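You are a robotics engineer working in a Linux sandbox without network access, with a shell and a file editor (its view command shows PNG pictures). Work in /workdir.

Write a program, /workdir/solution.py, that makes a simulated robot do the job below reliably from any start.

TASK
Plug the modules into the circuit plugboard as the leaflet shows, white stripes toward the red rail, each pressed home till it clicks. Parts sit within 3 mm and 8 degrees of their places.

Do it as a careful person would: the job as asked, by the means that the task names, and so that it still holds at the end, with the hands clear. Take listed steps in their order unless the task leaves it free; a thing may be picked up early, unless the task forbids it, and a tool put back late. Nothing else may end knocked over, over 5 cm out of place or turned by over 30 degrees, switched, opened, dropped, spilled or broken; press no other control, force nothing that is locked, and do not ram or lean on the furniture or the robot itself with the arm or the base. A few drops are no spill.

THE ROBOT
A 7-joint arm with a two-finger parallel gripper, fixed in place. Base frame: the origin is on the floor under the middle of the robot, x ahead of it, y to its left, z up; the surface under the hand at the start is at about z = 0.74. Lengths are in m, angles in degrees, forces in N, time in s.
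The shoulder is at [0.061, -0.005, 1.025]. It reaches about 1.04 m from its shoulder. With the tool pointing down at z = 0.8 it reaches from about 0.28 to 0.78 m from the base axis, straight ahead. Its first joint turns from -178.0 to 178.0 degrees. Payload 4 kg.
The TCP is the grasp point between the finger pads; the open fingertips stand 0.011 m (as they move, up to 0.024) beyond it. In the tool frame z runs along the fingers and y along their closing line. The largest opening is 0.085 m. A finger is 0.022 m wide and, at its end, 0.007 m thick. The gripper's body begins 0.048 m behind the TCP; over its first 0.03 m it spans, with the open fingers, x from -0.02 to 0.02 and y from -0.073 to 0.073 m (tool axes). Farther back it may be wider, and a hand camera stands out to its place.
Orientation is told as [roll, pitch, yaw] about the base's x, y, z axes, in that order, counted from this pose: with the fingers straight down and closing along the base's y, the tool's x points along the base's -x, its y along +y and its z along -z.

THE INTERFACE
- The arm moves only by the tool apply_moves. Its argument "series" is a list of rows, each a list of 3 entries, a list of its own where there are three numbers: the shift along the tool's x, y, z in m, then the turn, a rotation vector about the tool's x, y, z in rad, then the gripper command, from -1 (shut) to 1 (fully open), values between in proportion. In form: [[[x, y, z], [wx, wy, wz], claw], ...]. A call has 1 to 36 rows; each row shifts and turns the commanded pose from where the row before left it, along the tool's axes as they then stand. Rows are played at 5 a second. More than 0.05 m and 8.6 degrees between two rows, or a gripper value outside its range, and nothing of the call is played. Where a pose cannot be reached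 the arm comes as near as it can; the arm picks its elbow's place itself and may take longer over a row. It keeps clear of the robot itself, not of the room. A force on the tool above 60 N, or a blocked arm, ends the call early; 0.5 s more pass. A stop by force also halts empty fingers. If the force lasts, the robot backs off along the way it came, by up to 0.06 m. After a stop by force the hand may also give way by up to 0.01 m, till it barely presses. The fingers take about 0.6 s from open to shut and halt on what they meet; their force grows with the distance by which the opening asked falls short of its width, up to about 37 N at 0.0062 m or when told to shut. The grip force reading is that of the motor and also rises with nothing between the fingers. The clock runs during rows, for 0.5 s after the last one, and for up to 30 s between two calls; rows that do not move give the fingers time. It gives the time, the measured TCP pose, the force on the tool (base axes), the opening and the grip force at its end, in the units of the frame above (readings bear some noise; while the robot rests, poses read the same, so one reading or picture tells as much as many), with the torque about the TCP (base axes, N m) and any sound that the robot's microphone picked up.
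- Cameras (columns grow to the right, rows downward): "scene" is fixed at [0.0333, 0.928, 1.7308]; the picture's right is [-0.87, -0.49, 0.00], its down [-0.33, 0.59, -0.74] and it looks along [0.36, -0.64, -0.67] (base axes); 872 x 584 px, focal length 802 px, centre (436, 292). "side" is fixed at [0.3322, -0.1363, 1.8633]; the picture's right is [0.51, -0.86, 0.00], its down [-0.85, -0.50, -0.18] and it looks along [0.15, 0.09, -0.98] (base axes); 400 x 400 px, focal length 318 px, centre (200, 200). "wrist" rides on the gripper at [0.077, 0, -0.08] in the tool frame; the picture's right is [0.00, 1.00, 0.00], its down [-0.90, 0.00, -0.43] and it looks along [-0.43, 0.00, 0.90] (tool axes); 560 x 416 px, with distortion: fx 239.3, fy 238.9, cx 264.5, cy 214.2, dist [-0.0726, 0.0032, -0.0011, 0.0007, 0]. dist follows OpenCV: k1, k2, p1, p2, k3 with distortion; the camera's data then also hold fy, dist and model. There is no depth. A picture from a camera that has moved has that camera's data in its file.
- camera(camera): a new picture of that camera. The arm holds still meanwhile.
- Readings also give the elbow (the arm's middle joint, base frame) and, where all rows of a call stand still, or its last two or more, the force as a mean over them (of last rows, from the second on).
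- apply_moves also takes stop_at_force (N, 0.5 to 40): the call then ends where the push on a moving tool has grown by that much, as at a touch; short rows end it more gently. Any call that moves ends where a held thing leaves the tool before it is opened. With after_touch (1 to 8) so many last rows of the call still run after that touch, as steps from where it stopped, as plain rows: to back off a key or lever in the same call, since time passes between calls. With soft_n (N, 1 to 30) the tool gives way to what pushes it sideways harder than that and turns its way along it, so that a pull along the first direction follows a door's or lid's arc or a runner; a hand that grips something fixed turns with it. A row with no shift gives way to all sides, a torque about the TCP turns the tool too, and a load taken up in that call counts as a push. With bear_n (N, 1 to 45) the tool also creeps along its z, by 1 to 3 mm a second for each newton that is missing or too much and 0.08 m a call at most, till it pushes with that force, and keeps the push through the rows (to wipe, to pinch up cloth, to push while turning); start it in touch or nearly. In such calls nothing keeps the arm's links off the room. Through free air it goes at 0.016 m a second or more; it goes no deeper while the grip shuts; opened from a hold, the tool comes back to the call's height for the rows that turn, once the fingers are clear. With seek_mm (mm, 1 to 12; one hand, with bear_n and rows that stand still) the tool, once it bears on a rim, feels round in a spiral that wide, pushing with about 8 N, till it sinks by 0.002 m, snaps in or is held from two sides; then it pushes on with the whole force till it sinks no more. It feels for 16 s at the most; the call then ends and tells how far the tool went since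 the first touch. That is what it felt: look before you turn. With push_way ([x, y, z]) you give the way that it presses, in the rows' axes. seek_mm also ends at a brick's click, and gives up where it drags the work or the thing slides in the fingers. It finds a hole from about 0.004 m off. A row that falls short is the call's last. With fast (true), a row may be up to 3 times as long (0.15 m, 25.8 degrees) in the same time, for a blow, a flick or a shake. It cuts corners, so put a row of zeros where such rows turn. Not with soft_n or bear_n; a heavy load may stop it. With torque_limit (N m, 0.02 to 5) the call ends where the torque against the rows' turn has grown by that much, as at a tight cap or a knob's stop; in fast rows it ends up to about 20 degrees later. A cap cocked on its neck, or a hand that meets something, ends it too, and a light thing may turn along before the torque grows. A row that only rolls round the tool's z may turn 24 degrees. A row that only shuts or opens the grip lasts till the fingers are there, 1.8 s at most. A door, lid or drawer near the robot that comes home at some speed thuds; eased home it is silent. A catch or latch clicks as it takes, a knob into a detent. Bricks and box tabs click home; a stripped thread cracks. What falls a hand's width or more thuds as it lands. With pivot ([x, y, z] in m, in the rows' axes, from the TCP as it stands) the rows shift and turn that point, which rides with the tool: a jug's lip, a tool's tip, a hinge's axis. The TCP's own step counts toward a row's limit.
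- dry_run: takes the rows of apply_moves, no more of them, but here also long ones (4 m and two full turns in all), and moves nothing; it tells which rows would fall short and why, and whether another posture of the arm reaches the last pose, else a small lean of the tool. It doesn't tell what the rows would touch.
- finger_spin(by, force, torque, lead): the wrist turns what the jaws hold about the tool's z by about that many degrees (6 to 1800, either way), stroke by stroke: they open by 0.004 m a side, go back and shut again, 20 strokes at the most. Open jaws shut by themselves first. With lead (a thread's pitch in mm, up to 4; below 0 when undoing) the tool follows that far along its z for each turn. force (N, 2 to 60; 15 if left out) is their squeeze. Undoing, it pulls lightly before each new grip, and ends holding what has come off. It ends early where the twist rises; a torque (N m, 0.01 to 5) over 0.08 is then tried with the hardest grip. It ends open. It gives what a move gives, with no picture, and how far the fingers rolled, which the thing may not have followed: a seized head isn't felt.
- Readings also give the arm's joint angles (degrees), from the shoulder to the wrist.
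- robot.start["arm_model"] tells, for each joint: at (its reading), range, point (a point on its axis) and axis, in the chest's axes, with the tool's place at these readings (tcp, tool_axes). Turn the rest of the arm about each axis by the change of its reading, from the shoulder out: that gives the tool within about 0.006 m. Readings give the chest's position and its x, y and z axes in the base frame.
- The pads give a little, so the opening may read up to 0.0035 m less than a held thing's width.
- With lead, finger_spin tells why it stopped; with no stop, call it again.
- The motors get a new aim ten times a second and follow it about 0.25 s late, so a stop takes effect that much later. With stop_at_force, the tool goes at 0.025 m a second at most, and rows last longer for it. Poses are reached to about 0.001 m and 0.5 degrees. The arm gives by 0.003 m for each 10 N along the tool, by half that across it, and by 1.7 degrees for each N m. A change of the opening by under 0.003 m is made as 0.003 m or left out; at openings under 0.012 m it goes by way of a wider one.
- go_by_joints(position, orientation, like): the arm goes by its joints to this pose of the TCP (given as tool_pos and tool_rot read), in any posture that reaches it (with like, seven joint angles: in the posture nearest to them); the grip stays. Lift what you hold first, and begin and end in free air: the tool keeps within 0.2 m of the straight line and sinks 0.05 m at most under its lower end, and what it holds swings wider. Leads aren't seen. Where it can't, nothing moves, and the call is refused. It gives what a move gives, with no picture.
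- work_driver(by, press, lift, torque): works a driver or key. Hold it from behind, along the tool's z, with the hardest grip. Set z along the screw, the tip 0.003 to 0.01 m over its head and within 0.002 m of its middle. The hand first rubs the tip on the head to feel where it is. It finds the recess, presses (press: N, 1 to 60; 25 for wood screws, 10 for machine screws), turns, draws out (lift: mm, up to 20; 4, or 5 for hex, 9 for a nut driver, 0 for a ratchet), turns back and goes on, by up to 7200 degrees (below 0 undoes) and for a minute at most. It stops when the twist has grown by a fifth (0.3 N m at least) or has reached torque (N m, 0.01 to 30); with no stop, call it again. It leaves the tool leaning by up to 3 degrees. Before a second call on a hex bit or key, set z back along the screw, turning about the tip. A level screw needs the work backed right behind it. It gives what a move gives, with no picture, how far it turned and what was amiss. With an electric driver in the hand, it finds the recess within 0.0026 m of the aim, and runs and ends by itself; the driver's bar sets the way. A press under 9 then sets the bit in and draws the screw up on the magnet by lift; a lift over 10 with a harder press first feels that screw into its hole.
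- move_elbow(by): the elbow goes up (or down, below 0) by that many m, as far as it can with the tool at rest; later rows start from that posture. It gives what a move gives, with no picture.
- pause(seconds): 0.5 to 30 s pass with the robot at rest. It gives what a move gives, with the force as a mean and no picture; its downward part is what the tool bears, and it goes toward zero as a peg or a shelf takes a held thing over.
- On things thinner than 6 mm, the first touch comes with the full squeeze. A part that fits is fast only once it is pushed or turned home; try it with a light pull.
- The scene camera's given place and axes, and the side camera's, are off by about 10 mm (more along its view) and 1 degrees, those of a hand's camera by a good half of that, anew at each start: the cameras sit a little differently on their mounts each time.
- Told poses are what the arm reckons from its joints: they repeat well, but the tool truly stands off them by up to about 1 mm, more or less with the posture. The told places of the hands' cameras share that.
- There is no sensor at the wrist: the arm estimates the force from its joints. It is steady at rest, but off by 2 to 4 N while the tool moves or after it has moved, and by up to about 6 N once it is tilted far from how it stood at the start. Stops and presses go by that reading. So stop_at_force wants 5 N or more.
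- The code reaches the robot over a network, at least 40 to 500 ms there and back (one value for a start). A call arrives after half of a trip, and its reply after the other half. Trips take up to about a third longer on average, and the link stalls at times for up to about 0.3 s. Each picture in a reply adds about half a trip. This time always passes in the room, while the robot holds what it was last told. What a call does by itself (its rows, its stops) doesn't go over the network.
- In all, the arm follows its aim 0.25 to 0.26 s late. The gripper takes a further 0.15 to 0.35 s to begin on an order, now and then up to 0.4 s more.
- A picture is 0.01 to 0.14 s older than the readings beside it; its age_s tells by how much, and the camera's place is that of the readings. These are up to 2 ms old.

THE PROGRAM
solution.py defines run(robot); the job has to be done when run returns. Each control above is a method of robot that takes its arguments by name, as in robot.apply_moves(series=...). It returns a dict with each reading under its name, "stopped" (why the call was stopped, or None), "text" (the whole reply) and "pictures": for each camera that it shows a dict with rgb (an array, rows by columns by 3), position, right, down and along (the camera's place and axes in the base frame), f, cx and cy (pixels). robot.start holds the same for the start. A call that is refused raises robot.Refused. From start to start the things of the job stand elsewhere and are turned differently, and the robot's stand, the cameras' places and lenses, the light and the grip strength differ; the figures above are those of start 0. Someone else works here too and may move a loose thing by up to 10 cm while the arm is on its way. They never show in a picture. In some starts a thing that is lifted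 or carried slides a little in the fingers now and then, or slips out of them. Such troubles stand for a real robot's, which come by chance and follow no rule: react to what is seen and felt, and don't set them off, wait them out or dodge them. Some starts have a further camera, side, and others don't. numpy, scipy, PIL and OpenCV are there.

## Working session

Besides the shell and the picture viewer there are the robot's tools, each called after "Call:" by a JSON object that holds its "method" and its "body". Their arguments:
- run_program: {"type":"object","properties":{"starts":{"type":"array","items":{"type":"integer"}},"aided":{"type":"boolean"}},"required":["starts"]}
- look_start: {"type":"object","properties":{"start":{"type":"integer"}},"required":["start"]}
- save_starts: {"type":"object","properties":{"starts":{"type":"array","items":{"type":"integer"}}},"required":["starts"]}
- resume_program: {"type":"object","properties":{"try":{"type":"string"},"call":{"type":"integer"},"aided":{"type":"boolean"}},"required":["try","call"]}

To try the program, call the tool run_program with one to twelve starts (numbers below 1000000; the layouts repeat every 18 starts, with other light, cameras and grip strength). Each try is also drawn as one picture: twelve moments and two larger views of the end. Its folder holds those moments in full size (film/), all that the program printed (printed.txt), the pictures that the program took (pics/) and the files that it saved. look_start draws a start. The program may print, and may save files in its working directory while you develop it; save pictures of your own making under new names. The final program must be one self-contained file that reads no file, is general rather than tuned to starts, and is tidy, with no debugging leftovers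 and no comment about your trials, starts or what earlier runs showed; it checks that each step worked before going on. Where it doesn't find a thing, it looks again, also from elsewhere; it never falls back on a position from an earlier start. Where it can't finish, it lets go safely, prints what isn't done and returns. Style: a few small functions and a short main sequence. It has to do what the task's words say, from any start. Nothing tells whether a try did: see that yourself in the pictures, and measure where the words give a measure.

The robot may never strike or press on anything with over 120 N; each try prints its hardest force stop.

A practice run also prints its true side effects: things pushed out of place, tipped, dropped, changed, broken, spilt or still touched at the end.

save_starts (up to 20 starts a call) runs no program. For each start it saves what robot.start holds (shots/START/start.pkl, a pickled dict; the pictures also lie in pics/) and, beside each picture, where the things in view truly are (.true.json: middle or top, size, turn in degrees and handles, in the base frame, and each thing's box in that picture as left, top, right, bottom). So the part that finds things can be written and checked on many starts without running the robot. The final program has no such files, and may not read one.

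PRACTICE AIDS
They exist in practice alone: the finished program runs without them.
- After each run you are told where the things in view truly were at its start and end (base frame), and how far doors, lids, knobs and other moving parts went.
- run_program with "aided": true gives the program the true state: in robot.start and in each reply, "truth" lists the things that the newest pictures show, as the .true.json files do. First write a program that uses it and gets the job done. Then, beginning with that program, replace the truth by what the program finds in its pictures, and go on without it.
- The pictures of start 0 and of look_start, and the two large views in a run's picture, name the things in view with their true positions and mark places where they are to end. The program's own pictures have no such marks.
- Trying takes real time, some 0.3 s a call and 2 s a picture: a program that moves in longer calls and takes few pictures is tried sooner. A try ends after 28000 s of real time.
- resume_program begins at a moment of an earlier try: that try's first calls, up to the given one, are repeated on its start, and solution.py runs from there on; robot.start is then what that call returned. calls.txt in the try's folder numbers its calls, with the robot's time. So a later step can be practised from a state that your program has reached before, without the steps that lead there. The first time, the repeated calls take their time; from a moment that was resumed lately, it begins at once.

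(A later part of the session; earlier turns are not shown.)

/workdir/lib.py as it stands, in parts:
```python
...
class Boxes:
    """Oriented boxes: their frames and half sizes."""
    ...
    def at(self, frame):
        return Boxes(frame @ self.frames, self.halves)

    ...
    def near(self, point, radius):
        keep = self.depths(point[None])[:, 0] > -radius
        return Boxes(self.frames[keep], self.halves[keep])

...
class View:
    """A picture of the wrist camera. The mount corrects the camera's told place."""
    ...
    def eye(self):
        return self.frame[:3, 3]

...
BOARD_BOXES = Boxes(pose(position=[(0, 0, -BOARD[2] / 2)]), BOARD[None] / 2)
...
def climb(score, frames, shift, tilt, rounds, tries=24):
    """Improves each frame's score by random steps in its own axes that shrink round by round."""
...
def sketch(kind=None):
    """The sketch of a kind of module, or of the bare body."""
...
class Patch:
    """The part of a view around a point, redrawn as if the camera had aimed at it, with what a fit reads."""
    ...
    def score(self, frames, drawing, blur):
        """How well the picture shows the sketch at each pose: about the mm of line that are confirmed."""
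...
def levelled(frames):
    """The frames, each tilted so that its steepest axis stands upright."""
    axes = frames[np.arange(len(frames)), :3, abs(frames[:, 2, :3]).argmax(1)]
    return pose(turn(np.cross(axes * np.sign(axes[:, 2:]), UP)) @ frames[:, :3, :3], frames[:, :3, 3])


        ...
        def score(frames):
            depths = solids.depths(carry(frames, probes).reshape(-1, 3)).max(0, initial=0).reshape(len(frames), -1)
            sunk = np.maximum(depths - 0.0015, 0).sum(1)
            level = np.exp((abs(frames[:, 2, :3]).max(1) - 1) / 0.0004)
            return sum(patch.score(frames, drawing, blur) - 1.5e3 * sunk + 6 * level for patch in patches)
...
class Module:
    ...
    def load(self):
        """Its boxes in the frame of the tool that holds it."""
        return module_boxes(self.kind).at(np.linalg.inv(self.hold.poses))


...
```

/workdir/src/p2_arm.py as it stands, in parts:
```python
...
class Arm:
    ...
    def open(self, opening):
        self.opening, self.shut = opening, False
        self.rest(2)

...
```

```bash
cd /workdir && cat src/p3_cam.py src/p4_scene.py
```

```text
# ---------------------------------------------------------------- pictures

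CAMERA_IN_TOOL = pose(np.array([[0, -0.9025, -0.4308], [1, 0, 0], [0, -0.4308, 0.9025]]), (0.077, 0, -0.08))


class View:
    """A picture of the wrist camera. The mount corrects the camera's told place."""

    def __init__(self, picture, tool, opening, mount):
        self.rgb = np.asarray(picture["rgb"])[..., :3].astype(np.float32)
        axes = np.column_stack([picture["right"], picture["down"], picture["along"]])
        self.told = pose(Rotation.from_matrix(axes).as_matrix(), picture["position"])
        self.tool, self.opening, self.frame = tool, opening, self.told @ mount
        self.focal = np.array([picture["f"], picture.get("fy", picture["f"])])
        self.centre = np.array([picture["cx"], picture["cy"]]) - 0.5
        self.distortion = np.array(picture.get("dist", np.zeros(5)), float)

    @property
    def eye(self):
        return self.frame[:3, 3]

    def dots(self):
        return dark_dots(self)

    def pixels(self, points):
        """Where points of the base frame appear; those far off the axis land outside the picture."""
        local = (points - self.eye) @ self.frame[:3, :3]
        depth = np.maximum(local[..., 2], 1e-3)
        x, y = np.clip(local[..., 0] / depth, -1.7, 1.7), np.clip(local[..., 1] / depth, -1.3, 1.3)
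        k1, k2, p1, p2, k3 = self.distortion
        r2 = x * x + y * y
        gain = 1 + r2 * (k1 + r2 * (k2 + r2 * k3)) + 2 * (p1 * y + p2 * x)
        return np.stack([x * gain + p2 * r2, y * gain + p1 * r2], -1) * self.focal + self.centre

    def rays(self, pixels):
        matrix = np.array([[self.focal[0], 0, self.centre[0]], [0, self.focal[1], self.centre[1]], [0, 0, 1]])
        flat = cv2.undistortPoints(np.vstack([pixels, self.centre])[:, None], matrix, self.distortion)[:-1, 0]
        return np.column_stack([flat, np.ones(len(flat))]) @ self.frame[:3, :3].T

    def on_level(self, pixels, height):
        """The points at a height that the pixels show."""
        rays = self.rays(pixels)
        return self.eye + rays * (height - self.eye[2]) / np.minimum(rays[:, 2:], -1e-3)

    def unhidden(self, margin=3):
        """1 where the hand doesn't cover the picture, else 0."""
        mask = np.ones(self.rgb.shape[:2], np.uint8)
        hand = (finger_boxes(self.opening) + Boxes(HAND_BODY.frames[:1], HAND_BODY.halves[:1])).at(self.tool)
        for frame, half in zip(hand.frames, hand.halves):
            outline = cv2.convexHull(np.int32(self.pixels(carry(frame, grid(*[(-1, 0, 1)] * 3) * half)).round()))
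            cv2.fillConvexPoly(mask, outline, 0)
        return cv2.erode(mask, np.ones((2 * margin + 1,) * 2, np.uint8)).astype(np.float32)


def sample(image, pixels):
    """The image's values at the pixels, interpolated; 0 outside."""
    flat = np.asarray(pixels, np.float32).reshape(-1, 2)
    padded = np.concatenate([flat, np.zeros((-len(flat) % 512 + 512, 2), np.float32)]).reshape(-1, 512, 2)
    values = cv2.remap(image, padded, None, cv2.INTER_LINEAR)
    return values.reshape((-1,) + image.shape[2:])[:len(flat)].reshape(pixels.shape[:-1] + image.shape[2:])


# ---------------------------------------------------------------- the board

def slot_in_board(column, row):
    """The pose of a plugged-in module. The board's frame lies on its top, y towards the red rail."""
    return pose(position=((column - 2) * SLOT_PITCH, (1 - row) * SLOT_PITCH, BODY[2]))


LEVEL_DOUBTS = np.array([0, -0.008, 0.008, -0.016, 0.016])
SOCKETS = np.array([slot_in_board(column, row)[:3, 3] + (0, side * PIN_PITCH / 2, -BODY[2])
                    for _, column, row in CIRCUIT for side in (1, -1)])


def dark_dots(view, paleness=0.55):
    """The pixels of small, round, dark spots on a light ground that is at least so pale."""
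    grey = cv2.GaussianBlur(np.log(view.rgb.mean(2) + 5), (0, 0), 1.8)
    xx, yy, xy = [cv2.Sobel(grey, -1, *orders, scale=0.25) for orders in ((2, 0), (0, 2), (1, 1))]
    depth, stretch = (xx + yy) / 2, np.hypot((xx - yy) / 2, xy)
    ground = cv2.medianBlur(np.uint8(view.rgb), 15).astype(np.float32)
    plain = (ground.min(2) > paleness * ground.max(2)) & (ground.mean(2) > 70) & (view.unhidden() > 0)
    peaks = (depth == ndimage.maximum_filter(depth, 7)) & (depth > 0.02) & (stretch < 0.45 * depth) & plain
    y, x = np.array(np.nonzero(peaks[3:-3, 3:-3])) + 3

    def vertex(before, after):
        return (before - after) / (2 * (before + after - 2 * depth[y, x]) - 1e-9)

    return np.column_stack([x + vertex(depth[y, x - 1], depth[y, x + 1]), y + vertex(depth[y - 1, x], depth[y + 1, x])])


def rail_contrast(view, boards):
    """How red the red rail and how blue the blue rail look, if the board lay at these poses."""
    rails = grid(np.linspace(-0.12, 0.12, 13), (0.096, -0.096), [0])
    colours = np.log(sample(view.rgb, view.pixels(carry(boards, rails))) + 10)
    return ((colours[..., 0] - colours[..., 2]) * np.sign(rails[:, 1])).mean(-1)


def guess_board(views):
    """The board's pose, to a cm or so, from the view in which most sockets line up; or None."""
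    best, most = None, 12
    for view, height in itertools.product(views, BOARD_TOP + LEVEL_DOUBTS):
        spots = view.on_level(view.dots, height)
        spots = spots[np.linalg.norm(spots - view.eye, axis=1) < 0.45]
        tree = cKDTree(spots)
        pairs = tree.query_pairs(SLOT_PITCH * 1.05, output_type="ndarray")
        pairs = np.concatenate([pairs, pairs[:, ::-1]])
        pairs = pairs[np.linalg.norm(spots[pairs[:, 0]] - spots[pairs[:, 1]], axis=1) > SLOT_PITCH * 0.95]
        if not len(pairs):
            continue
        way = spots[pairs[:, 1]] - spots[pairs[:, 0]]
        frames = pose(turn(np.outer(np.arctan2(way[:, 1], way[:, 0]), UP)), spots[pairs[:, 0]])
        boards = (frames[:, None] @ pose(position=-SOCKETS[8:20])).reshape(-1, 4, 4)
        misses = tree.query(carry(boards, SOCKETS), distance_upper_bound=0.006)[0]
        scores = np.maximum(1 - (misses / 0.006) ** 2, 0).sum(1)
        top = np.argsort(-scores)[:200]
        scores = scores[top] + 8 * rail_contrast(view, boards[top])
        if scores.max() > most:
            best, most = shifted(boards[top[scores.argmax()]], UP * (BOARD_TOP - height)), scores.max()
    return best


def matched_sockets(view, board, slack):
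    """Sockets and the dark dots that show them, if the board may appear up to slack off its place."""
    sockets, best, most = carry(board, SOCKETS), (SOCKETS[:0], view.dots[:0]), 4
    for height in board[2, 3] + (LEVEL_DOUBTS if slack > 0.01 else np.zeros(1)):
        offsets = (view.on_level(view.dots, height)[None] - sockets[:, None])[..., :2]
        near = np.linalg.norm(sockets - view.eye, axis=1) < 0.38
        socket, dot = np.nonzero((np.linalg.norm(offsets, axis=-1) < slack) & near[:, None])
        offsets = offsets[socket, dot]
        agree = np.maximum(1 - ((offsets[:, None] - offsets) ** 2).sum(-1) / 0.004 ** 2, 0)
        if agree.sum(1).max(initial=0) > most:
            good, most = agree[agree.sum(1).argmax()] > 0, agree.sum(1).max()
            best = SOCKETS[socket[good]], view.dots[dot[good]]
    return best


def adjust_board(views, board, mount=None, slacks=(0.03, 0.03, 0.005, 0.002)):
    """Fits the board's pose to the sockets in the views, and the camera's mount too if one is given.

    Returns the board, the mount and the number of sockets that fit.
    """
    def apply(change):
        if mount is None:
            return board @ flat_pose(*change[:2], 0, change[2]), None
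        fitted = mount @ pose(turn(change[7:]), change[4:7])
        for view in views:
            view.frame = view.told @ fitted
        return board @ flat_pose(*change[:2], change[3], change[2]), fitted

    def errors(change):
        moved, _ = apply(change)
        misses = [(view.pixels(carry(moved, sockets)) - dots).ravel() for view, (sockets, dots) in zip(views, matches)]
        return np.concatenate(misses + [change * 20, [(moved[2, 3] - BOARD_TOP) * 500]])

    change = np.zeros(3 if mount is None else 10)
    for slack in slacks:
        moved, _ = apply(change)
        matches = [matched_sockets(view, moved, slack) for view in views]
        change = least_squares(errors, change, loss="soft_l1", f_scale=0.4, x_scale=0.01).x
    return *apply(change), sum(len(dots) for _, dots in matches)


# ---------------------------------------------------------------- the other things on the table

MAP_CELL = 0.002
MAP_X, MAP_Y = np.arange(0.26, 1.0, MAP_CELL), np.arange(-0.8, 0.95, MAP_CELL)
RIM, HOLDER = 0.011, 0.021

TABLE_BOXES = Boxes.spanning((0.15, 1.3, -1.0, 1.0, TABLE_Z - 0.1, TABLE_Z))
BOARD_BOXES = Boxes(pose(position=[(0, 0, -BOARD[2] / 2)]), BOARD[None] / 2)
TRAY_BOXES = Boxes.spanning(
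    (-0.155, 0.155, -0.13, 0.13, 0, 0.005), (-0.125, 0.125, -0.095, 0.095, 0, HOLDER),
    (-0.155, -0.150, -0.13, 0.13, 0, RIM), (0.150, 0.155, -0.13, 0.13, 0, RIM),
    (-0.155, 0.155, -0.13, -0.125, 0, RIM), (-0.155, 0.155, 0.125, 0.13, 0, RIM))
CORD_TRAY_BOXES = Boxes.spanning((0, 0.2, -0.155, 0.155, 0, RIM), (0.015, 0.2, -0.14, 0.14, 0, 0.018))
LEAFLET_BOXES = (Boxes.spanning((-0.002, 0.03, -0.212, 0.212, 0, 0.305)).at(pose(turn([0, np.radians(30), 0])))
                 + Boxes.spanning((0, 0.16, -0.212, 0.212, 0, 0.005)))


def board_white(views, board):
    """The colour of the board's blank parts, against which other colours are judged."""
    blank = carry(board, grid((np.arange(4) - 1.5) * SLOT_PITCH, np.linspace(-0.08, 0.08, 9), [0]))
    seen = [sample(view.rgb, view.pixels(blank))[sample(view.unhidden(), view.pixels(blank)) > 0.99] for view in views]
    return np.percentile(np.concatenate(seen), 60, axis=0).astype(np.float32)


def tones(view, white):
    """Per pixel: redness, blueness (both against green) and brightness, as logarithms; the board's are 0."""
    logs = np.log((cv2.GaussianBlur(view.rgb, (0, 0), 0.7) + 8) / (white + 8))
    return np.dstack([logs[..., 0] - logs[..., 1], logs[..., 2] - logs[..., 1], logs.max(2)])


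def ramp(value, low, high):
    return np.clip((value - low) / (high - low), 0, 1).astype(np.float32)


def level_map(views, images, height, board):
    """For each cell of the map, the least value that the views show at that height; 0 if the board hides it."""
    cells = np.stack([*np.meshgrid(MAP_X, MAP_Y), np.full((len(MAP_Y), len(MAP_X)), height)], -1)
    least = np.full(cells.shape[:2], np.inf, np.float32)
    for view, image in zip(views, images):
        seen = unit(view.eye - cells)[..., 2] > 0.68
        pixels = view.pixels(cells[seen])
        hidden = (sample(view.unhidden(), pixels) < 0.99) | BOARD_BOXES.at(board).grown(0.002).pierced(view.eye, cells[seen])
        least[seen] = np.minimum(least[seen], np.where(hidden, np.inf, sample(image, pixels)))
    return np.where(np.isfinite(least), least, 0).astype(np.float32)


def map_pixels(points):
    return (points[..., :2] - (MAP_X[0], MAP_Y[0])) / MAP_CELL


def blank_out(chart, frame, half):
    cv2.fillConvexPoly(chart, np.int32(map_pixels(carry(frame, np.array(
        [(-1, -1, 0), (-1, 1, 0), (1, 1, 0), (1, -1, 0)]) * (*half, 0)))), 0)


def climb(score, frames, shift, tilt, rounds, tries=24):
    """Improves each frame's score by random steps in its own axes that shrink round by round."""
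    random, scores = np.random.default_rng(0), score(frames)
    for size in np.geomspace(1, 0.15, rounds):
        steps = random.normal(size=(2, len(frames), tries, 3)) * size
        steps *= random.random(steps.shape) < 0.6
        trials = frames[:, None] @ pose(turn(steps[0] * tilt), steps[1] * shift)
        values = score(trials.reshape(-1, 4, 4)).reshape(len(frames), tries)
        best = trials[np.arange(len(frames)), values.argmax(1)]
        frames = np.where((values.max(1) > scores)[:, None, None], best, frames)
        scores = np.maximum(scores, values.max(1))
    return frames, scores


def find_outline(chart, corners, yaws):
    """Where on the table an outline (inside to the left of its run) best bounds a bright area, and how well."""
    corners = np.column_stack([corners, np.zeros(len(corners))])
    points = np.concatenate([np.linspace(a, b, 10)[1:-1] for a, b in zip(corners, corners[1:])])
    inward = np.repeat(np.cross(UP, unit(np.diff(corners, axis=0))), 8, 0)

    def contrast(blur):
        soft = cv2.GaussianBlur(chart, (0, 0), blur / MAP_CELL)
        return lambda frames: (sample(soft, map_pixels(carry(frames, points + inward * blur * 1.5)))
                               - sample(soft, map_pixels(carry(frames, points - inward * blur * 1.5)))).mean(-1)

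    coarse, places = contrast(0.008), grid(MAP_X[::6], MAP_Y[::6], [TABLE_Z])
    starts = [places[coarse(pose(turn(UP * yaw), places)).argmax()] for yaw in yaws]
    frames = pose(turn(np.outer(yaws, UP)), starts)
    frames, _ = climb(coarse, frames, (0.006, 0.006, 0), (0, 0, 0.04), 6)
    frames, scores = climb(contrast(0.002), frames, (0.003, 0.003, 0), (0, 0, 0.015), 10)
    return frames[scores.argmax()], scores.max()


def find_table_edges(views, white, board):
    """The y of the table's right and left edge: where the look of the clear strip before the board changes most."""
    strip = np.stack(np.broadcast_arrays(np.arange(0.3, 0.46, 0.01)[:, None], MAP_Y, TABLE_Z), -1)
    steps = []
    for view in views:
        pixels = view.pixels(strip)
        shade = sample(tones(view, white) * np.float32([3, 3, 1]), pixels)
        seen = (sample(view.unhidden(), pixels) > 0.99) & (unit(view.eye - strip)[..., 2] > 0.55)
        step = np.linalg.norm(np.roll(shade, 3, 1) - np.roll(shade, -3, 1), axis=-1)
        steps.append(np.ma.masked_where(~(np.roll(seen, 3, 1) & np.roll(seen, -3, 1)), np.minimum(step, 0.6)))
    profile = np.ma.median(np.ma.concatenate(steps), 0).filled(0)
    edges = []
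    for side in (-1, 1):
        outward = side * (MAP_Y - board[1, 3])
        merit = np.where(outward > 0.45, profile - 2 * np.maximum(outward - 0.55, 0), -1)
        edges.append(MAP_Y[merit.argmax()])
    return edges


def find_fixtures(views, white, board, edges):
    """The module trays' frames, and boxes for them, the cord trays, the leaflet and what lies beyond the edges."""
    shades = [tones(view, white) for view in views]
    wood = level_map(views, [ramp(shade[..., 0] - shade[..., 1], 0.2, 0.4) for shade in shades], TABLE_Z + RIM, board)
    wood[(MAP_Y < edges[0]) | (MAP_Y > edges[1])] = 0
    paper = level_map(views, [ramp(shade[..., 2], -0.9, -0.1) * ramp(shade[..., 0] - shade[..., 1], 0.3, 0.15)
                              for shade in shades], TABLE_Z + 0.004, board)
    paper[:, MAP_X < board[0, 3]] = 0
    paper = np.maximum.accumulate(cv2.morphologyEx(paper, cv2.MORPH_OPEN, np.ones((25, 1), np.uint8)), 1)
    facing = np.radians(np.arange(-20, 21, 5))
    leaflet, fit = find_outline(paper, [(0.05, 0.21), (0, 0.21), (0, -0.21), (0.05, -0.21)], facing)
    if fit < 0.15:
        raise Setback("the leaflet isn't found")
    trays, boxes = [], TABLE_BOXES + LEAFLET_BOXES.at(shifted(leaflet, -0.002 * leaflet[:3, 0]))
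    boxes += Boxes.spanning((0, 1.3, edges[0] - 0.3, edges[0], 0.6, 1.5), (0, 1.3, edges[1], edges[1] + 0.3, 0.6, 1.5))
    for _ in range(2):
        outline = np.array([(1, 1), (-1, 1), (-1, -1), (1, -1), (1, 1)]) * TRAY_BOXES.halves[0, :2]
        tray, fit = find_outline(wood, outline, np.radians(np.arange(-90, 90, 6)))
        if fit > 0.4:
            trays.append(tray)
            boxes += TRAY_BOXES.at(tray)
            blank_out(wood, tray, TRAY_BOXES.halves[0, :2] + 0.004)
    wood[:, MAP_X < leaflet[0, 3] - 0.1] = 0
    wood = cv2.morphologyEx(wood, cv2.MORPH_CLOSE, np.ones((1, 13), np.uint8))
    for _ in range(2):
        tray, fit = find_outline(wood, [(0.1, 0.155), (0, 0.155), (0, -0.155), (0.1, -0.155)], facing)
        if fit > 0.3:
            boxes += CORD_TRAY_BOXES.at(tray)
            blank_out(wood, tray, (0.25, 0.165))
    return trays, boxes


def find_holes(views, trays):
    """The poses that a module would have in each free pair of holes of the trays, either way round."""
    frames = []
    spots = [(view, view.on_level(dark_dots(view, paleness=0.2), TABLE_Z + HOLDER)) for view in views]
    spots = np.concatenate([points[unit(view.eye - points)[:, 2] > 0.75] for view, points in spots])
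    for tray in trays:
        points = spots[(abs(carry(np.linalg.inv(tray), spots))[:, :2] < TRAY_BOXES.halves[1, :2] - 0.01).all(1)]
        together = np.linalg.norm(points[:, None] - points, axis=-1) < 0.002
        first = (together.sum(1) >= 2) & (together.argmax(1) == np.arange(len(points))) if len(points) else []
        for a, b in itertools.permutations([points[group].mean(0) for group in together[first]], 2):
            way = np.sign((a - b) @ tray[:3, 0]) * tray[:3, 0]
            if np.linalg.norm(a - b - PIN_PITCH * way) < 0.0015:
                frames.append(pose(np.column_stack([np.cross(way, UP), way, UP]), (a + b) / 2 + BODY[2] * UP))
    return np.reshape(frames, (-1, 4, 4))


# ---------------------------------------------------------------- where to look from

def viewpoints(arm, target, obstacles):
    """Reachable, clear tool poses from which the camera sees a point from close by, with their drawbacks."""
    options = grid(range(0, 360, 30), (0, 20, 40), range(0, 360, 45), (14, 30), (0.15, 0.19, 0.24))
    yaw, pitch, bearing, slant, distance = options.T
    bearing, slant = np.radians(bearing), np.radians(slant)
    way = np.column_stack([np.sin(slant) * np.cos(bearing), np.sin(slant) * np.sin(bearing), np.cos(slant)])
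    tools = pitched_pose((0, 0, 0), yaw, pitch)
    cameras = tools @ CAMERA_IN_TOOL
    tools[:, :3, 3] = target + way * distance[:, None] - cameras[:, :3, 3]
    x, y, z = np.einsum("nij,ni->jn", cameras[:, :3, :3], -way)
    framed = (y > -0.55 * z) & (((abs(x) < 0.7 * z) & (y < 0.02 * z)) | ((abs(x) < 0.16 * z) & (y < 0.45 * z)))
    keep = np.nonzero(framed & arm.reaches(tools) & (tools[:, 2, 3] > TABLE_Z + 0.085))[0]
    keep = keep[clearance(tools[keep], hand_boxes(FULL_OPENING), obstacles) > 0.02]
    eyes = target + way[keep] * distance[keep, None]
    around = target + grid((-0.012, 0.012), (-0.012, 0.012), [0.006])
    hidden = np.array([obstacles.pierced(eye, around).mean() for eye in eyes])
    return tools[keep], way[keep], 8 * distance[keep] + 2 * hidden


def next_viewpoints(arm, target, obstacles, earlier):
    """The best few tool poses for a further look at a point, given the views of it so far."""
    tools, ways, cost = viewpoints(arm, target, obstacles)
    distance, angle = apart(tools, arm.aim)
    cost = cost + distance + angle / 250
    if earlier:
        likeness = (ways @ unit(np.array([view.eye for view in earlier]) - target).T).max(1)
        cost -= np.minimum(np.degrees(np.arccos(np.clip(likeness, -1, 1))), 48) / 30
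    return tools[np.argsort(cost)[:40:4]]
```

```bash
cd /workdir && ls runs/012_start0 | head; ls runs; python3 - <<'E'
import json,glob,collections
import numpy as np
T=[]
for s in range(18):
    f=glob.glob(f'shots/{s}/**/*scene*.true.json',recursive=True)
    if not f: print('none',s); continue
    d=json.load(open(f[0]))
    d=d if isinstance(d,list) else d.get('things',d)
    if s==0:
        for t in d:
            if 'module' not in t['name']: print(t)
    T+=[(round(t['tilt']),round(t['centre'][2],3)) for t in d if 'module' in t['name'] and 'tilt' in t]
print(sorted(collections.Counter(T).items()))
E
```

```text
calls.txt
events.pkl
film
film.png
log.txt
pics
printed.txt
solution.py
003_start0
004_start4
005_start0
006_start0
007_start1
007_start11
007_start12
007_start14
007_start17
007_start2
007_start5
007_start7
008_start0
008_start11
009_start1
009_start10
009_start12
009_start13
009_start2
009_start3
009_start4
009_start5
009_start6
009_start7
009_start8
009_start9
010_start14
010_start15
010_start16
010_start17
011_start7
012_start0
{'name': 'circuit plugboard', 'centre': [0.622, -0.017, 0.755], 'size': [0.31, 0.23, 0.03], 'yaw': -88.0, 'tilt': 0, 'foot_top_z': [0.74, 0.77], 'box': [326, 216, 518, 363]}
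[((0, 0.75), 13), ((0, 0.762), 1), ((0, 0.764), 7), ((0, 0.765), 29), ((0, 0.766), 67), ((0, 0.767), 5), ((0, 0.769), 37), ((4, 0.768), 1), ((5, 0.764), 1), ((5, 0.765), 1), ((5, 0.768), 2), ((7, 0.768), 1), ((9, 0.768), 1), ((59, 0.759), 1), ((62, 0.757), 4), ((62, 0.759), 2), ((73, 0.759), 1), ((77, 0.76), 1), ((78, 0.76), 1), ((80, 0.761), 1), ((81, 0.76), 1), ((82, 0.76), 2), ((82, 0.761), 1), ((83, 0.755), 1), ((83, 0.76), 1), ((84, 0.76), 1), ((86, 0.76), 1), ((87, 0.76), 1), ((90, 0.751), 22), ((90, 0.756), 7), ((90, 0.759), 2), ((90, 0.76), 1), ((90, 0.762), 10), ((91, 0.757), 1), ((92, 0.76), 2), ((94, 0.752), 4), ((95, 0.752), 5), ((96, 0.752), 1), ((103, 0.76), 1), ((104, 0.762), 1), ((105, 0.76), 1), ((106, 0.758), 1), ((108, 0.76), 1), ((123, 0.757), 1), ((125, 0.756), 1), ((126, 0.756), 1), ((131, 0.758), 1), ((135, 0.759), 1), ((142, 0.759), 1), ((148, 0.759), 1), ((149, 0.76), 1), ((155, 0.758), 1), ((159, 0.758), 7), ((161, 0.758), 2), ((167, 0.758), 1)]
```

```bash
cd /workdir && sed -n 1,110p runs/012_start0/log.txt | cut -c1-230
```

```text
survey calls 0-45 pics 1-15 cpu 35.5 board [ 0.6223 -0.0169  0.7702] -88.2 mount [-0.0034 -0.0019 -0.0066] boxes 21 holes 7 modules 14/14
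plug_in call 45 ======== step 1 link t=40
measure calls 45-51 pics 16-17 cpu 1.1 link [ 0.595  -0.3498  0.7708] yaw -90 tilt 3 ERR [0.  0.5 0.3] -0 3 ev [85, 69] off slot [ -23.7 -448.8   -9.4]
take call 51 w0.022 flaw 0.4 L3 at [ 0.5947 -0.3506  0.7904]
    55 t80 7 {'stop_at_force': 8} [ 0.5954 -0.3502  0.7898] F [1.1, 0.7, 1.4] gap 0.0355 0.0   
    56 t82 2 {} [ 0.5953 -0.3503  0.7898] F [1.6, 0.5, 1.3] gap 0.0224 36.4   
    57 t83 5 {} [ 0.5952 -0.3506  0.826 ] F [1.4, 0.2, -3.8] gap 0.0224 36.3   
take calls 51-57 pics 18-18 cpu 0.1 ev [64]
put call 57 goal [0.6187 0.0991 0.7802] tilt 0 L0 tool [0.6187 0.0991 0.7998] cost 1.2
    59 t87 17 {} [0.6183 0.0988 0.834 ] F [2.4, -0.6, 0.8] gap 0.0224 36.9   
measure_in_hand calls 59-60 pics 19-19 cpu 0.1 slid [-2.   0.   0.7] 0.8 board moved [ 0.2 -0.3  0. ] [0.6163 0.0988 0.8136] yaw -88 tilt 1 ERR [-1.6 -0.2 -1.9] -0 -1
    61 t89 4 {'stop_at_force': 12} [0.6215 0.099  0.82  ] F [-0.6, 0.8, 0.7] gap 0.0224 36.9   
    62 t91 10 {'stop_at_force': 6} [0.6213 0.0986 0.8129] F [1.2, 1.2, 1.7] gap 0.0224 36.6 stopped in row 7: the force on the tool changed by as much as was asked; the commanded pose now lies on the ro  
    63 t96 3 {'bear_n': 35, 'seek_mm': 4} [0.6199 0.0991 0.7981] F [1.1, -0.6, 1.9] gap 0.022 36.8 stopped in row 3: it sank and bears again, or is held from two sides; the commanded pose is now the measured o snap [-0.0015, 0.000
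    64 t97 2 {} [0.6204 0.0995 0.7978] F [1.9, -1.0, 1.1] gap 0.0355 0.0   
    67 t100 2 {} [0.616  0.0992 0.8272] F [2.6, 1.2, 0.6] gap 0.0355 0.0   
measure calls 65-71 pics 20-21 cpu 1.0 link [0.6191 0.0981 0.7795] yaw 93 tilt 5 ERR [ 0.1 -1.3  0.1] 1 5 ev [81, 101] off slot [ 0.3 -0.8 -0.7]
plug_in call 71 ======== step 2 fuse t=102
measure calls 71-77 pics 22-23 cpu 1.1 fuse [0.5949 0.2247 0.7708] yaw 90 tilt 1 ERR [-0.1 -0.3 -0.2] -0 1 ev [96, 95] off slot [-81.6 124.   -9.4]
take call 77 w0.022 flaw 0.4 L1 at [0.5949 0.2249 0.7904]
    81 t112 7 {'stop_at_force': 8} [0.5946 0.2248 0.7896] F [1.4, 0.1, 1.9] gap 0.0355 0.1   
    82 t113 2 {} [0.5948 0.2249 0.7907] F [1.4, 0.9, 0.7] gap 0.022 37.1   
    83 t115 5 {} [0.595  0.225  0.8259] F [0.3, -2.0, -1.3] gap 0.022 36.8   
take calls 77-83 pics 24-24 cpu 0.1 ev [79]
put call 83 goal [0.6765 0.1008 0.7802] tilt 0 L0 tool [0.6765 0.1008 0.7998] cost 1.1
    85 t117 9 {} [0.677  0.1011 0.834 ] F [-0.4, -0.6, 0.4] gap 0.022 37.0   
measure_in_hand calls 85-86 pics 25-25 cpu 0.1 slid [-0.1 -0.   0.9] 0.8 board moved [0.3 0.4 0. ] [0.6769 0.1011 0.8135] yaw 92 tilt 1 ERR [-0.   0.1 -0.5] -0 -0
    87 t119 3 {'stop_at_force': 12} [0.6774 0.1009 0.8195] F [0.1, -1.4, 1.3] gap 0.022 37.3   
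    88 t121 10 {'stop_at_force': 6} [0.6772 0.1003 0.8103] F [0.9, -0.4, 3.2] gap 0.022 36.0 stopped in row 8: the force on the tool changed by as much as was asked; the commanded pose now lies on the ro  
    89 t125 3 {'bear_n': 35, 'seek_mm': 4} [0.6769 0.1008 0.7993] F [-0.6, -0.5, 4.2] gap 0.022 37.5 stopped in row 3: it sank and bears again, or is held from two sides; the commanded pose is now the measured o snap [-0.0004, 0.0
    90 t127 2 {} [0.6769 0.1008 0.7992] F [2.3, 0.3, 0.8] gap 0.0355 0.0   
    93 t129 2 {} [0.6756 0.1004 0.8282] F [1.9, 0.6, 1.8] gap 0.0355 0.0   
measure calls 91-97 pics 26-27 cpu 1.1 fuse [0.6769 0.1008 0.7797] yaw -88 tilt 1 ERR [-0.1 -0.2 -0.3] -0 1 ev [70, 81] off slot [ 0.1  0.  -0.5]
plug_in call 97 ======== step 3 red lamp t=132
measure calls 97-103 pics 28-29 cpu 1.1 red lamp [0.7799 0.2387 0.7553] yaw 2 tilt 86 ERR [-0.1 -0.3  0.1] 2 3 ev [99, 95] off slot [217.  199.4 -24.9]
take call 103 w0.038 flaw 1.0 L34 at [0.7762 0.2386 0.7749]
    107 t144 8 {'stop_at_force': 8} [0.776  0.2389 0.7743] F [1.1, 0.1, 0.8] gap 0.0517 0.1   
    108 t147 2 {} [0.776  0.2388 0.7747] F [0.9, 0.5, 0.7] gap 0.038 36.6   
    109 t148 5 {} [0.7759 0.2382 0.8103] F [1.1, 0.3, -2.3] gap 0.038 36.7   
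take calls 103-109 pics 30-30 cpu 0.1 ev [81]
put call 109 goal [ 0.38   -0.0169  0.7546] tilt 122 L2 tool [ 0.38   -0.0255  0.7726] cost 13.9
    111 t153 20 {} [ 0.3798 -0.0256  0.8063] F [0.7, -0.4, -0.7] gap 0.038 36.5   
    112 t155 6 {'stop_at_force': 12} [ 0.3796 -0.0255  0.7794] F [1.9, -0.5, 1.4] gap 0.038 36.5   
    113 t156 5 {'stop_at_force': 6} [ 0.3798 -0.0254  0.7728] F [-0.4, 0.0, 3.1] gap 0.038 37.1 stopped in row 5: the force on the tool changed by as much as was asked; the commanded pose now lies on the ro  
    114 t158 2 {} [ 0.3798 -0.0253  0.7728] F [-0.4, 0.1, 2.5] gap 0.0517 0.1   
    117 t160 2 {} [ 0.3796 -0.0355  0.8396] F [1.4, 1.2, 1.6] gap 0.0521 0.1   
measure calls 115-121 pics 31-32 cpu 1.0 red lamp [ 0.3799 -0.0079  0.7508] yaw -108 tilt 89 ERR [-0.1  0.1 -0.2] 162 -1 ev [92, 91] off slot [-182.9  -47.2  -29.4]
take call 121 w0.038 flaw 1.7 L39 at [ 0.3801 -0.0231  0.7698]
    125 t168 8 {'stop_at_force': 8} [ 0.3801 -0.0225  0.7698] F [1.8, 1.2, 2.7] gap 0.0517 0.1   
    126 t170 2 {} [ 0.3802 -0.0229  0.7699] F [2.4, 1.4, 1.4] gap 0.038 37.0   
    127 t172 5 {} [ 0.3802 -0.0233  0.8051] F [2.7, 1.4, -0.8] gap 0.038 36.6   
take calls 121-127 pics 33-33 cpu 0.1 ev [102]
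put call 127 goal [0.5628 0.0393 0.7802] tilt 0 L50 tool [0.5623 0.0579 0.7959] cost 6.9
    129 t176 18 {} [0.562  0.0573 0.8315] F [3.7, -2.1, 1.0] gap 0.038 37.0   
measure_in_hand calls 129-130 pics 34-34 cpu 0.1 slid [-0.9 -0.   0.5] 0.2 board moved [-0.1  0.4  0. ] [0.5626 0.0389 0.8149] yaw -88 tilt 0 ERR [-0.4 -0.1 -1.1] -0 -1
    131 t178 4 {'stop_at_force': 12} [0.5624 0.0573 0.8158] F [2.9, -2.3, 1.8] gap 0.038 36.8   
    132 t180 10 {'stop_at_force': 6} [0.562  0.0573 0.8064] F [0.3, -2.9, 3.2] gap 0.038 36.7 stopped in row 9: the force on the tool changed by as much as was asked; the commanded pose now lies on the ro  
    133 t189 3 {'bear_n': 35, 'seek_mm': 4} [0.5627 0.0589 0.7946] F [0.4, -5.6, -0.4] gap 0.038 36.0 stopped in row 3: it sank and bears again, or is held from two sides; the commanded pose is now the measured o snap [0.0006, 0.0
    134 t190 2 {} [0.5627 0.0589 0.7946] F [0.6, -5.1, -1.2] gap 0.0521 0.0   
measure calls 135-141 pics 35-36 cpu 1.1 red lamp [0.5629 0.0392 0.7805] yaw -88 tilt 4 ERR [-0.1  0.   0.5] -0 3 ev [91, 95] off slot [ 0.3 -0.7  0.3]
plug_in call 141 ======== step 4 blue resistor t=197
measure calls 141-147 pics 37-38 cpu 1.1 blue resistor [ 0.5248 -0.3505  0.7713] yaw -90 tilt 2 ERR [-0.2 -0.7  0.3] 0 2 ev [101, 82] off slot [ -95.8 -392.    -8.9]
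take call 147 w0.022 flaw 0.4 L2 at [ 0.5249 -0.3497  0.7909]
    151 t209 7 {'stop_at_force': 8} [ 0.5252 -0.3495  0.79  ] F [0.8, -1.1, 1.4] gap 0.0359 0.0   
    152 t211 2 {} [ 0.5251 -0.3494  0.7911] F [1.4, -1.4, 0.1] gap 0.0224 36.7   
    153 t212 5 {} [ 0.5247 -0.3494  0.8265] F [3.3, -1.3, -2.0] gap 0.0224 36.9   
take calls 147-153 pics 39-39 cpu 0.1 ev [64]
put call 153 goal [0.6206 0.0415 0.7802] tilt 0 L0 tool [0.6206 0.0415 0.7998] cost 1.1
    155 t216 16 {} [0.6217 0.041  0.8354] F [-0.9, -0.9, -0.5] gap 0.0224 36.8   
measure_in_hand calls 155-156 pics 40-40 cpu 0.1 slid [-1.   0.   1.1] 1.4 board moved [ 0.3 -0.6  0. ] [0.6207 0.041  0.8147] yaw -89 tilt 1 ERR [-1.2 -0.  -0.3] 0 -1
    157 t218 4 {'stop_at_force': 12} [0.6234 0.041  0.8191] F [1.8, 0.4, -0.1] gap 0.0224 36.6   
    158 t219 10 {'stop_at_force': 6} [0.6232 0.0406 0.8142] F [0.1, 0.4, 1.6] gap 0.0224 36.5 stopped in row 6: the force on the tool changed by as much as was asked; the commanded pose now lies on the ro  
    159 t225 3 {'bear_n': 35, 'seek_mm': 4} [0.6216 0.041  0.7995] F [-0.3, 1.4, 1.0] gap 0.022 36.5 stopped in row 3: it sank and bears again, or is held from two sides; the commanded pose is now the measured o snap [-0.0018, 0.0
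    160 t227 2 {} [0.6223 0.0412 0.7993] F [1.0, 0.2, -0.5] gap 0.0355 0.1   
    163 t229 2 {} [0.6175 0.0408 0.8283] F [1.5, -1.6, 1.4] gap 0.0355 0.0   
measure calls 161-167 pics 41-42 cpu 1.1 blue resistor [0.6209 0.0413 0.7796] yaw -89 tilt 4 ERR [-0.   0.7 -0.4] -1 4 ev [96, 104] off slot [ 0.2  0.2 -0.7]
plug_in call 167 ======== step 5 link t=233
measure calls 167-173 pics 43-44 cpu 1.1 link [ 0.5684 -0.2001  0.7614] yaw 171 tilt 60 ERR [-0.3  0.2 -0.4] -1 1 ev [88, 85] off slot [-109.7 -243.   -18.9]
take call 173 w0.022 flaw 1.1 L40 at [ 0.5702 -0.1875  0.7814]
    177 t247 7 {'stop_at_force': 8} [ 0.5701 -0.1875  0.781 ] F [3.0, -2.9, 0.1] gap 0.0296 0.1   
    178 t249 2 {} [ 0.5702 -0.1876  0.7813] F [2.3, -3.3, 0.5] gap 0.0224 37.2   
    179 t250 5 {} [ 0.5706 -0.1877  0.8163] F [1.3, -0.5, -2.3] gap 0.022 37.1   
take calls 173-179 pics 45-45 cpu 0.1 ev [28]
put call 179 goal [0.6782 0.0428 0.7802] tilt 0 L20 tool [0.6673 0.0425 0.8014] cost 4.5
    181 t255 19 {} [0.6674 0.0425 0.8363] F [1.1, -1.4, 0.5] gap 0.022 36.6   
measure_in_hand calls 181-182 pics 46-46 cpu 0.1 slid [-0.3  0.   0.3] 0.3 board moved [ 0.6 -0.1  0. ] [0.6781 0.0428 0.8148] yaw 92 tilt 0 ERR [ 0.1 -0.2 -0.7] 1 -1
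    183 t256 4 {'stop_at_force': 12} [0.6678 0.0428 0.8206] F [1.9, -0.7, 1.3] gap 0.022 36.6   
    184 t259 10 {'stop_at_force': 6} [0.6683 0.0423 0.8118] F [1.5, 0.0, 3.5] gap 0.022 36.7 stopped in row 8: the force on the tool changed by as much as was asked; the commanded pose now lies on the ro  
    185 t266 3 {'bear_n': 35, 'seek_mm': 4} [0.6686 0.0425 0.8002] F [-0.5, -1.9, 5.4] gap 0.022 36.7 stopped in row 3: it sank and bears again, or is held from two sides; the commanded pose is now the measured o snap [0.0, 0.0001
    186 t268 2 {} [0.6685 0.0425 0.8002] F [2.7, -0.9, 1.8] gap 0.0359 0.0   
measure calls 187-193 pics 47-48 cpu 1.0 link [0.6791 0.0433 0.7801] yaw -89 tilt 4 ERR [0.2 0.6 0.6] -1 4 ev [86, 103] off slot [ 0.2  0.4 -0.1]
plug_in call 193 ======== step 6 yellow lamp t=273
measure calls 193-199 pics 49-50 cpu 1.1 yellow lamp [0.5253 0.2248 0.7713] yaw -90 tilt 0 ERR [ 0.3 -0.2  0.3] -0 0 ev [102, 102] off slot [-39.3 243.3  -9. ]
take call 199 w0.022 flaw 0.4 L0 at [0.5253 0.2248 0.7909]
    203 t284 8 {'stop_at_force': 8} [0.5255 0.2247 0.7907] F [1.5, -0.5, 0.4] gap 0.0355 0.0   
    204 t286 2 {} [0.5254 0.2246 0.7904] F [1.6, -0.1, 0.4] gap 0.022 36.6   
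    205 t287 5 {} [0.5255 0.2249 0.8261] F [2.3, -1.2, -0.8] gap 0.022 36.8   
take calls 199-205 pics 51-51 cpu 0.1 ev [81]
put call 205 goal [ 0.5647 -0.0185  0.7802] tilt 0 L0 tool [ 0.5647 -0.0185  0.7998] cost 1.1
    207 t291 16 {} [ 0.5646 -0.0181  0.8345] F [1.7, -0.2, 0.9] gap 0.022 36.4   
measure_in_hand calls 207-208 pics 52-52 cpu 0.1 slid [-2.2  0.   1. ] 0.3 board moved [-0.6  0.1  0. ] [ 0.5625 -0.0181  0.8139] yaw -88 tilt 0 ERR [-1.5 -0.1 -1.1] -0 0
    209 t292 3 {'stop_at_force': 12} [ 0.5663 -0.0186  0.8192] F [0.9, 0.0, 0.1] gap 0.022 36.7   
    210 t294 10 {'stop_at_force': 6} [ 0.5659 -0.0189  0.8128] F [0.5, -0.7, 1.0] gap 0.022 36.8 stopped in row 6: the force on the tool changed by as much as was asked; the commanded pose now lies on the ro  
    211 t298 3 {'bear_n': 35, 'seek_mm': 4} [ 0.565  -0.0185  0.799 ] F [0.2, -1.5, 3.4] gap 0.022 36.8 stopped in row 3: it sank and bears again, or is held from two sides; the commanded pose is now the measured o snap [0.0, 0.00
    212 t299 2 {} [ 0.565  -0.0185  0.7989] F [2.0, -1.3, 2.7] gap 0.0355 0.1   
measure calls 213-219 pics 53-54 cpu 1.2 yellow lamp [ 0.5651 -0.0182  0.7795] yaw -88 tilt 3 ERR [ 0.1  0.9 -0.5] 0 3 ev [106, 107] off slot [ 0.9  0.2 -0.8]
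plug_in call 219 ======== step 7 beige resistor t=305
measure calls 219-228 pics 55-57 cpu 2.6 beige resistor [0.668  0.4058 0.7693] yaw 112 tilt 0 ERR [ 0.  -0.2  0.3] 0 0 ev [60, 15, 70, 91] off slot [ 45.8 422.6 -10.9]
take call 228 w0.022 flaw 0.6 L10 at [0.6645 0.4044 0.7906]
    232 t321 7 {'stop_at_force': 8} [0.6643 0.4047 0.7902] F [1.2, -0.9, 2.3] gap 0.0355 0.1   
```

```bash
cd /workdir && ls runs/012_start0/pics | head -5; cat > replay.py <<'E'
import pickle, glob, numpy as np, cv2
from PIL import Image
import lib as L
class Run:
    def __init__(s, name):
        s.dir=f'runs/{name}'; s.ev=pickle.load(open(s.dir+'/events.pkl','rb'))
        s.pics={e[2]:e for e in s.ev if e[0]=='pic'}
        s.files=sorted(glob.glob(s.dir+'/pics/*_wrist.png'))
        s.files=s.files[len(s.files)-len(s.pics):]
        s.surveys=[e for e in s.ev if e[0]=='survey']
    def view(s,k,mount=None):
        e=s.pics[k]; p=dict(e[3]); p['rgb']=np.array(Image.open(s.files[k-1]).convert('RGB'))
        return L.View(p,e[4],e[5],s.surveys[0][4] if mount is None else mount)
    def solids(s):
        e=s.surveys[0]; return L.Boxes(e[6],e[7])+L.BOARD_BOXES.at(e[3])
    def truth(s,k,m_kind,place):
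        T=[t for t in s.pics[k][6] if t['name']==m_kind+' module']
        return min(T,key=lambda t:np.linalg.norm(place-t['centre'])) if T else None
E
cat > t27.py <<'E'
from replay import *
r=Run('012_start0'); print(len(r.files),len(r.pics))
sol=r.solids()
for e in r.ev:
    if e[0]!='measure': continue
    _,n,k,kind,F,hold,board,mount,white=e[:9]
    if abs(F[2,:3]).max()<0.985: continue
    views=[r.view(k-1),r.view(k)]
    P=[L.Patch(v,F[:3,3],kind,white,sol.near(F[:3,3],0.15)) for v in views]
    sc=lambda fr: sum(p.score(fr,L.sketch(kind),0.0004) for p in P)
    f1,s1=L.climb(sc,np.repeat(F[None],3,0),0.0006,0.04,14,32)
    lv=L.levelled(F[None]); ax=np.abs(F[2,:3]).argmax()
    f2,s2=L.climb(sc,np.repeat(lv,3,0),0.0006,0.04*np.eye(3)[ax],14,32)
    t=r.truth(k,kind,F[:3,3])
    b=f1[s1.argmax()]
    print(kind,round(np.degrees(np.arccos(abs(b[2,:3]).max())),1),t['tilt'],round(s1.max()),round(s1.max()-s2.max(),1),((b-f2[s2.argmax()])[:3,3]*1000).round(1))
E
python3 t27.py
```

```text
000_scene.json
000_scene.png
000_side.json
000_side.png
000_wrist.json
110 110
link 2.5 0 380 36.0 [ 0.   0.4 -0.2]
link 4.7 0 439 -2.1 [-0.  -0.7 -0.1]
fuse 1.3 0 436 5.9 [-0.  -0.1 -0. ]
fuse 1.2 0 415 4.2 [-0.   0.2 -0.1]
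red lamp 4.7 83 428 49.1 [ 0.8 -0.1  0.5]
red lamp 1.4 90 389 8.1 [-0.  -0.1 -0.2]
red lamp 4.1 1 501 28.7 [-0.  -0.6  0.3]
blue resistor 2.6 0 476 75.6 [ 0.  -0.5  0.1]
blue resistor 4.2 0 444 40.2 [ 0.1  0.5 -0.2]
link 3.7 0 442 12.2 [ 0.2  0.5 -0.2]
yellow lamp 0.5 0 440 0.6 [ 0.1 -0.  -0.1]
yellow lamp 3.6 0 475 28.0 [ 0.1  0.4 -0.5]
beige resistor 1.4 0 258 4.5 [-0.  -0.1  0.2]
beige resistor 3.8 0 379 19.1 [ 0.2 -0.5 -0.2]
diode 1.0 0 464 0.5 [ 0.1  0.  -0.1]
diode 2.9 1 474 10.4 [ 0.1  0.4 -0.3]
green lamp 1.2 0 450 2.0 [-0.1  0.1  0.1]
green lamp 3.8 0 488 39.1 [ 0.1  0.4 -0.3]
beige resistor 5.1 95 412 46.6 [ 0.  -0.6 -0.6]
beige resistor 1.1 0 402 2.3 [ 0.1 -0.1  0. ]
link 2.0 90 316 5.0 [0.  0.2 0.1]
link 3.9 0 412 21.1 [ 0.   0.5 -0.3]
orange lamp 3.0 90 377 17.1 [ 0.   0.4 -0.6]
orange lamp 0.8 90 395 0.7 [-0.   0.1  0. ]
orange lamp 5.1 0 418 27.2 [ 0.  -0.7 -0.6]
blue resistor 0.5 0 443 -0.0 [ 0.1  0.  -0.1]
blue resistor 2.0 0 453 7.1 [-0.2  0.1 -0. ]
blue resistor 3.6 0 399 26.7 [-0.1  0.4 -0.1]
diode 5.6 0 470 17.9 [0.8 0.  0.1]
diode 3.4 0 489 20.3 [-0.   0.4 -0.1]
```

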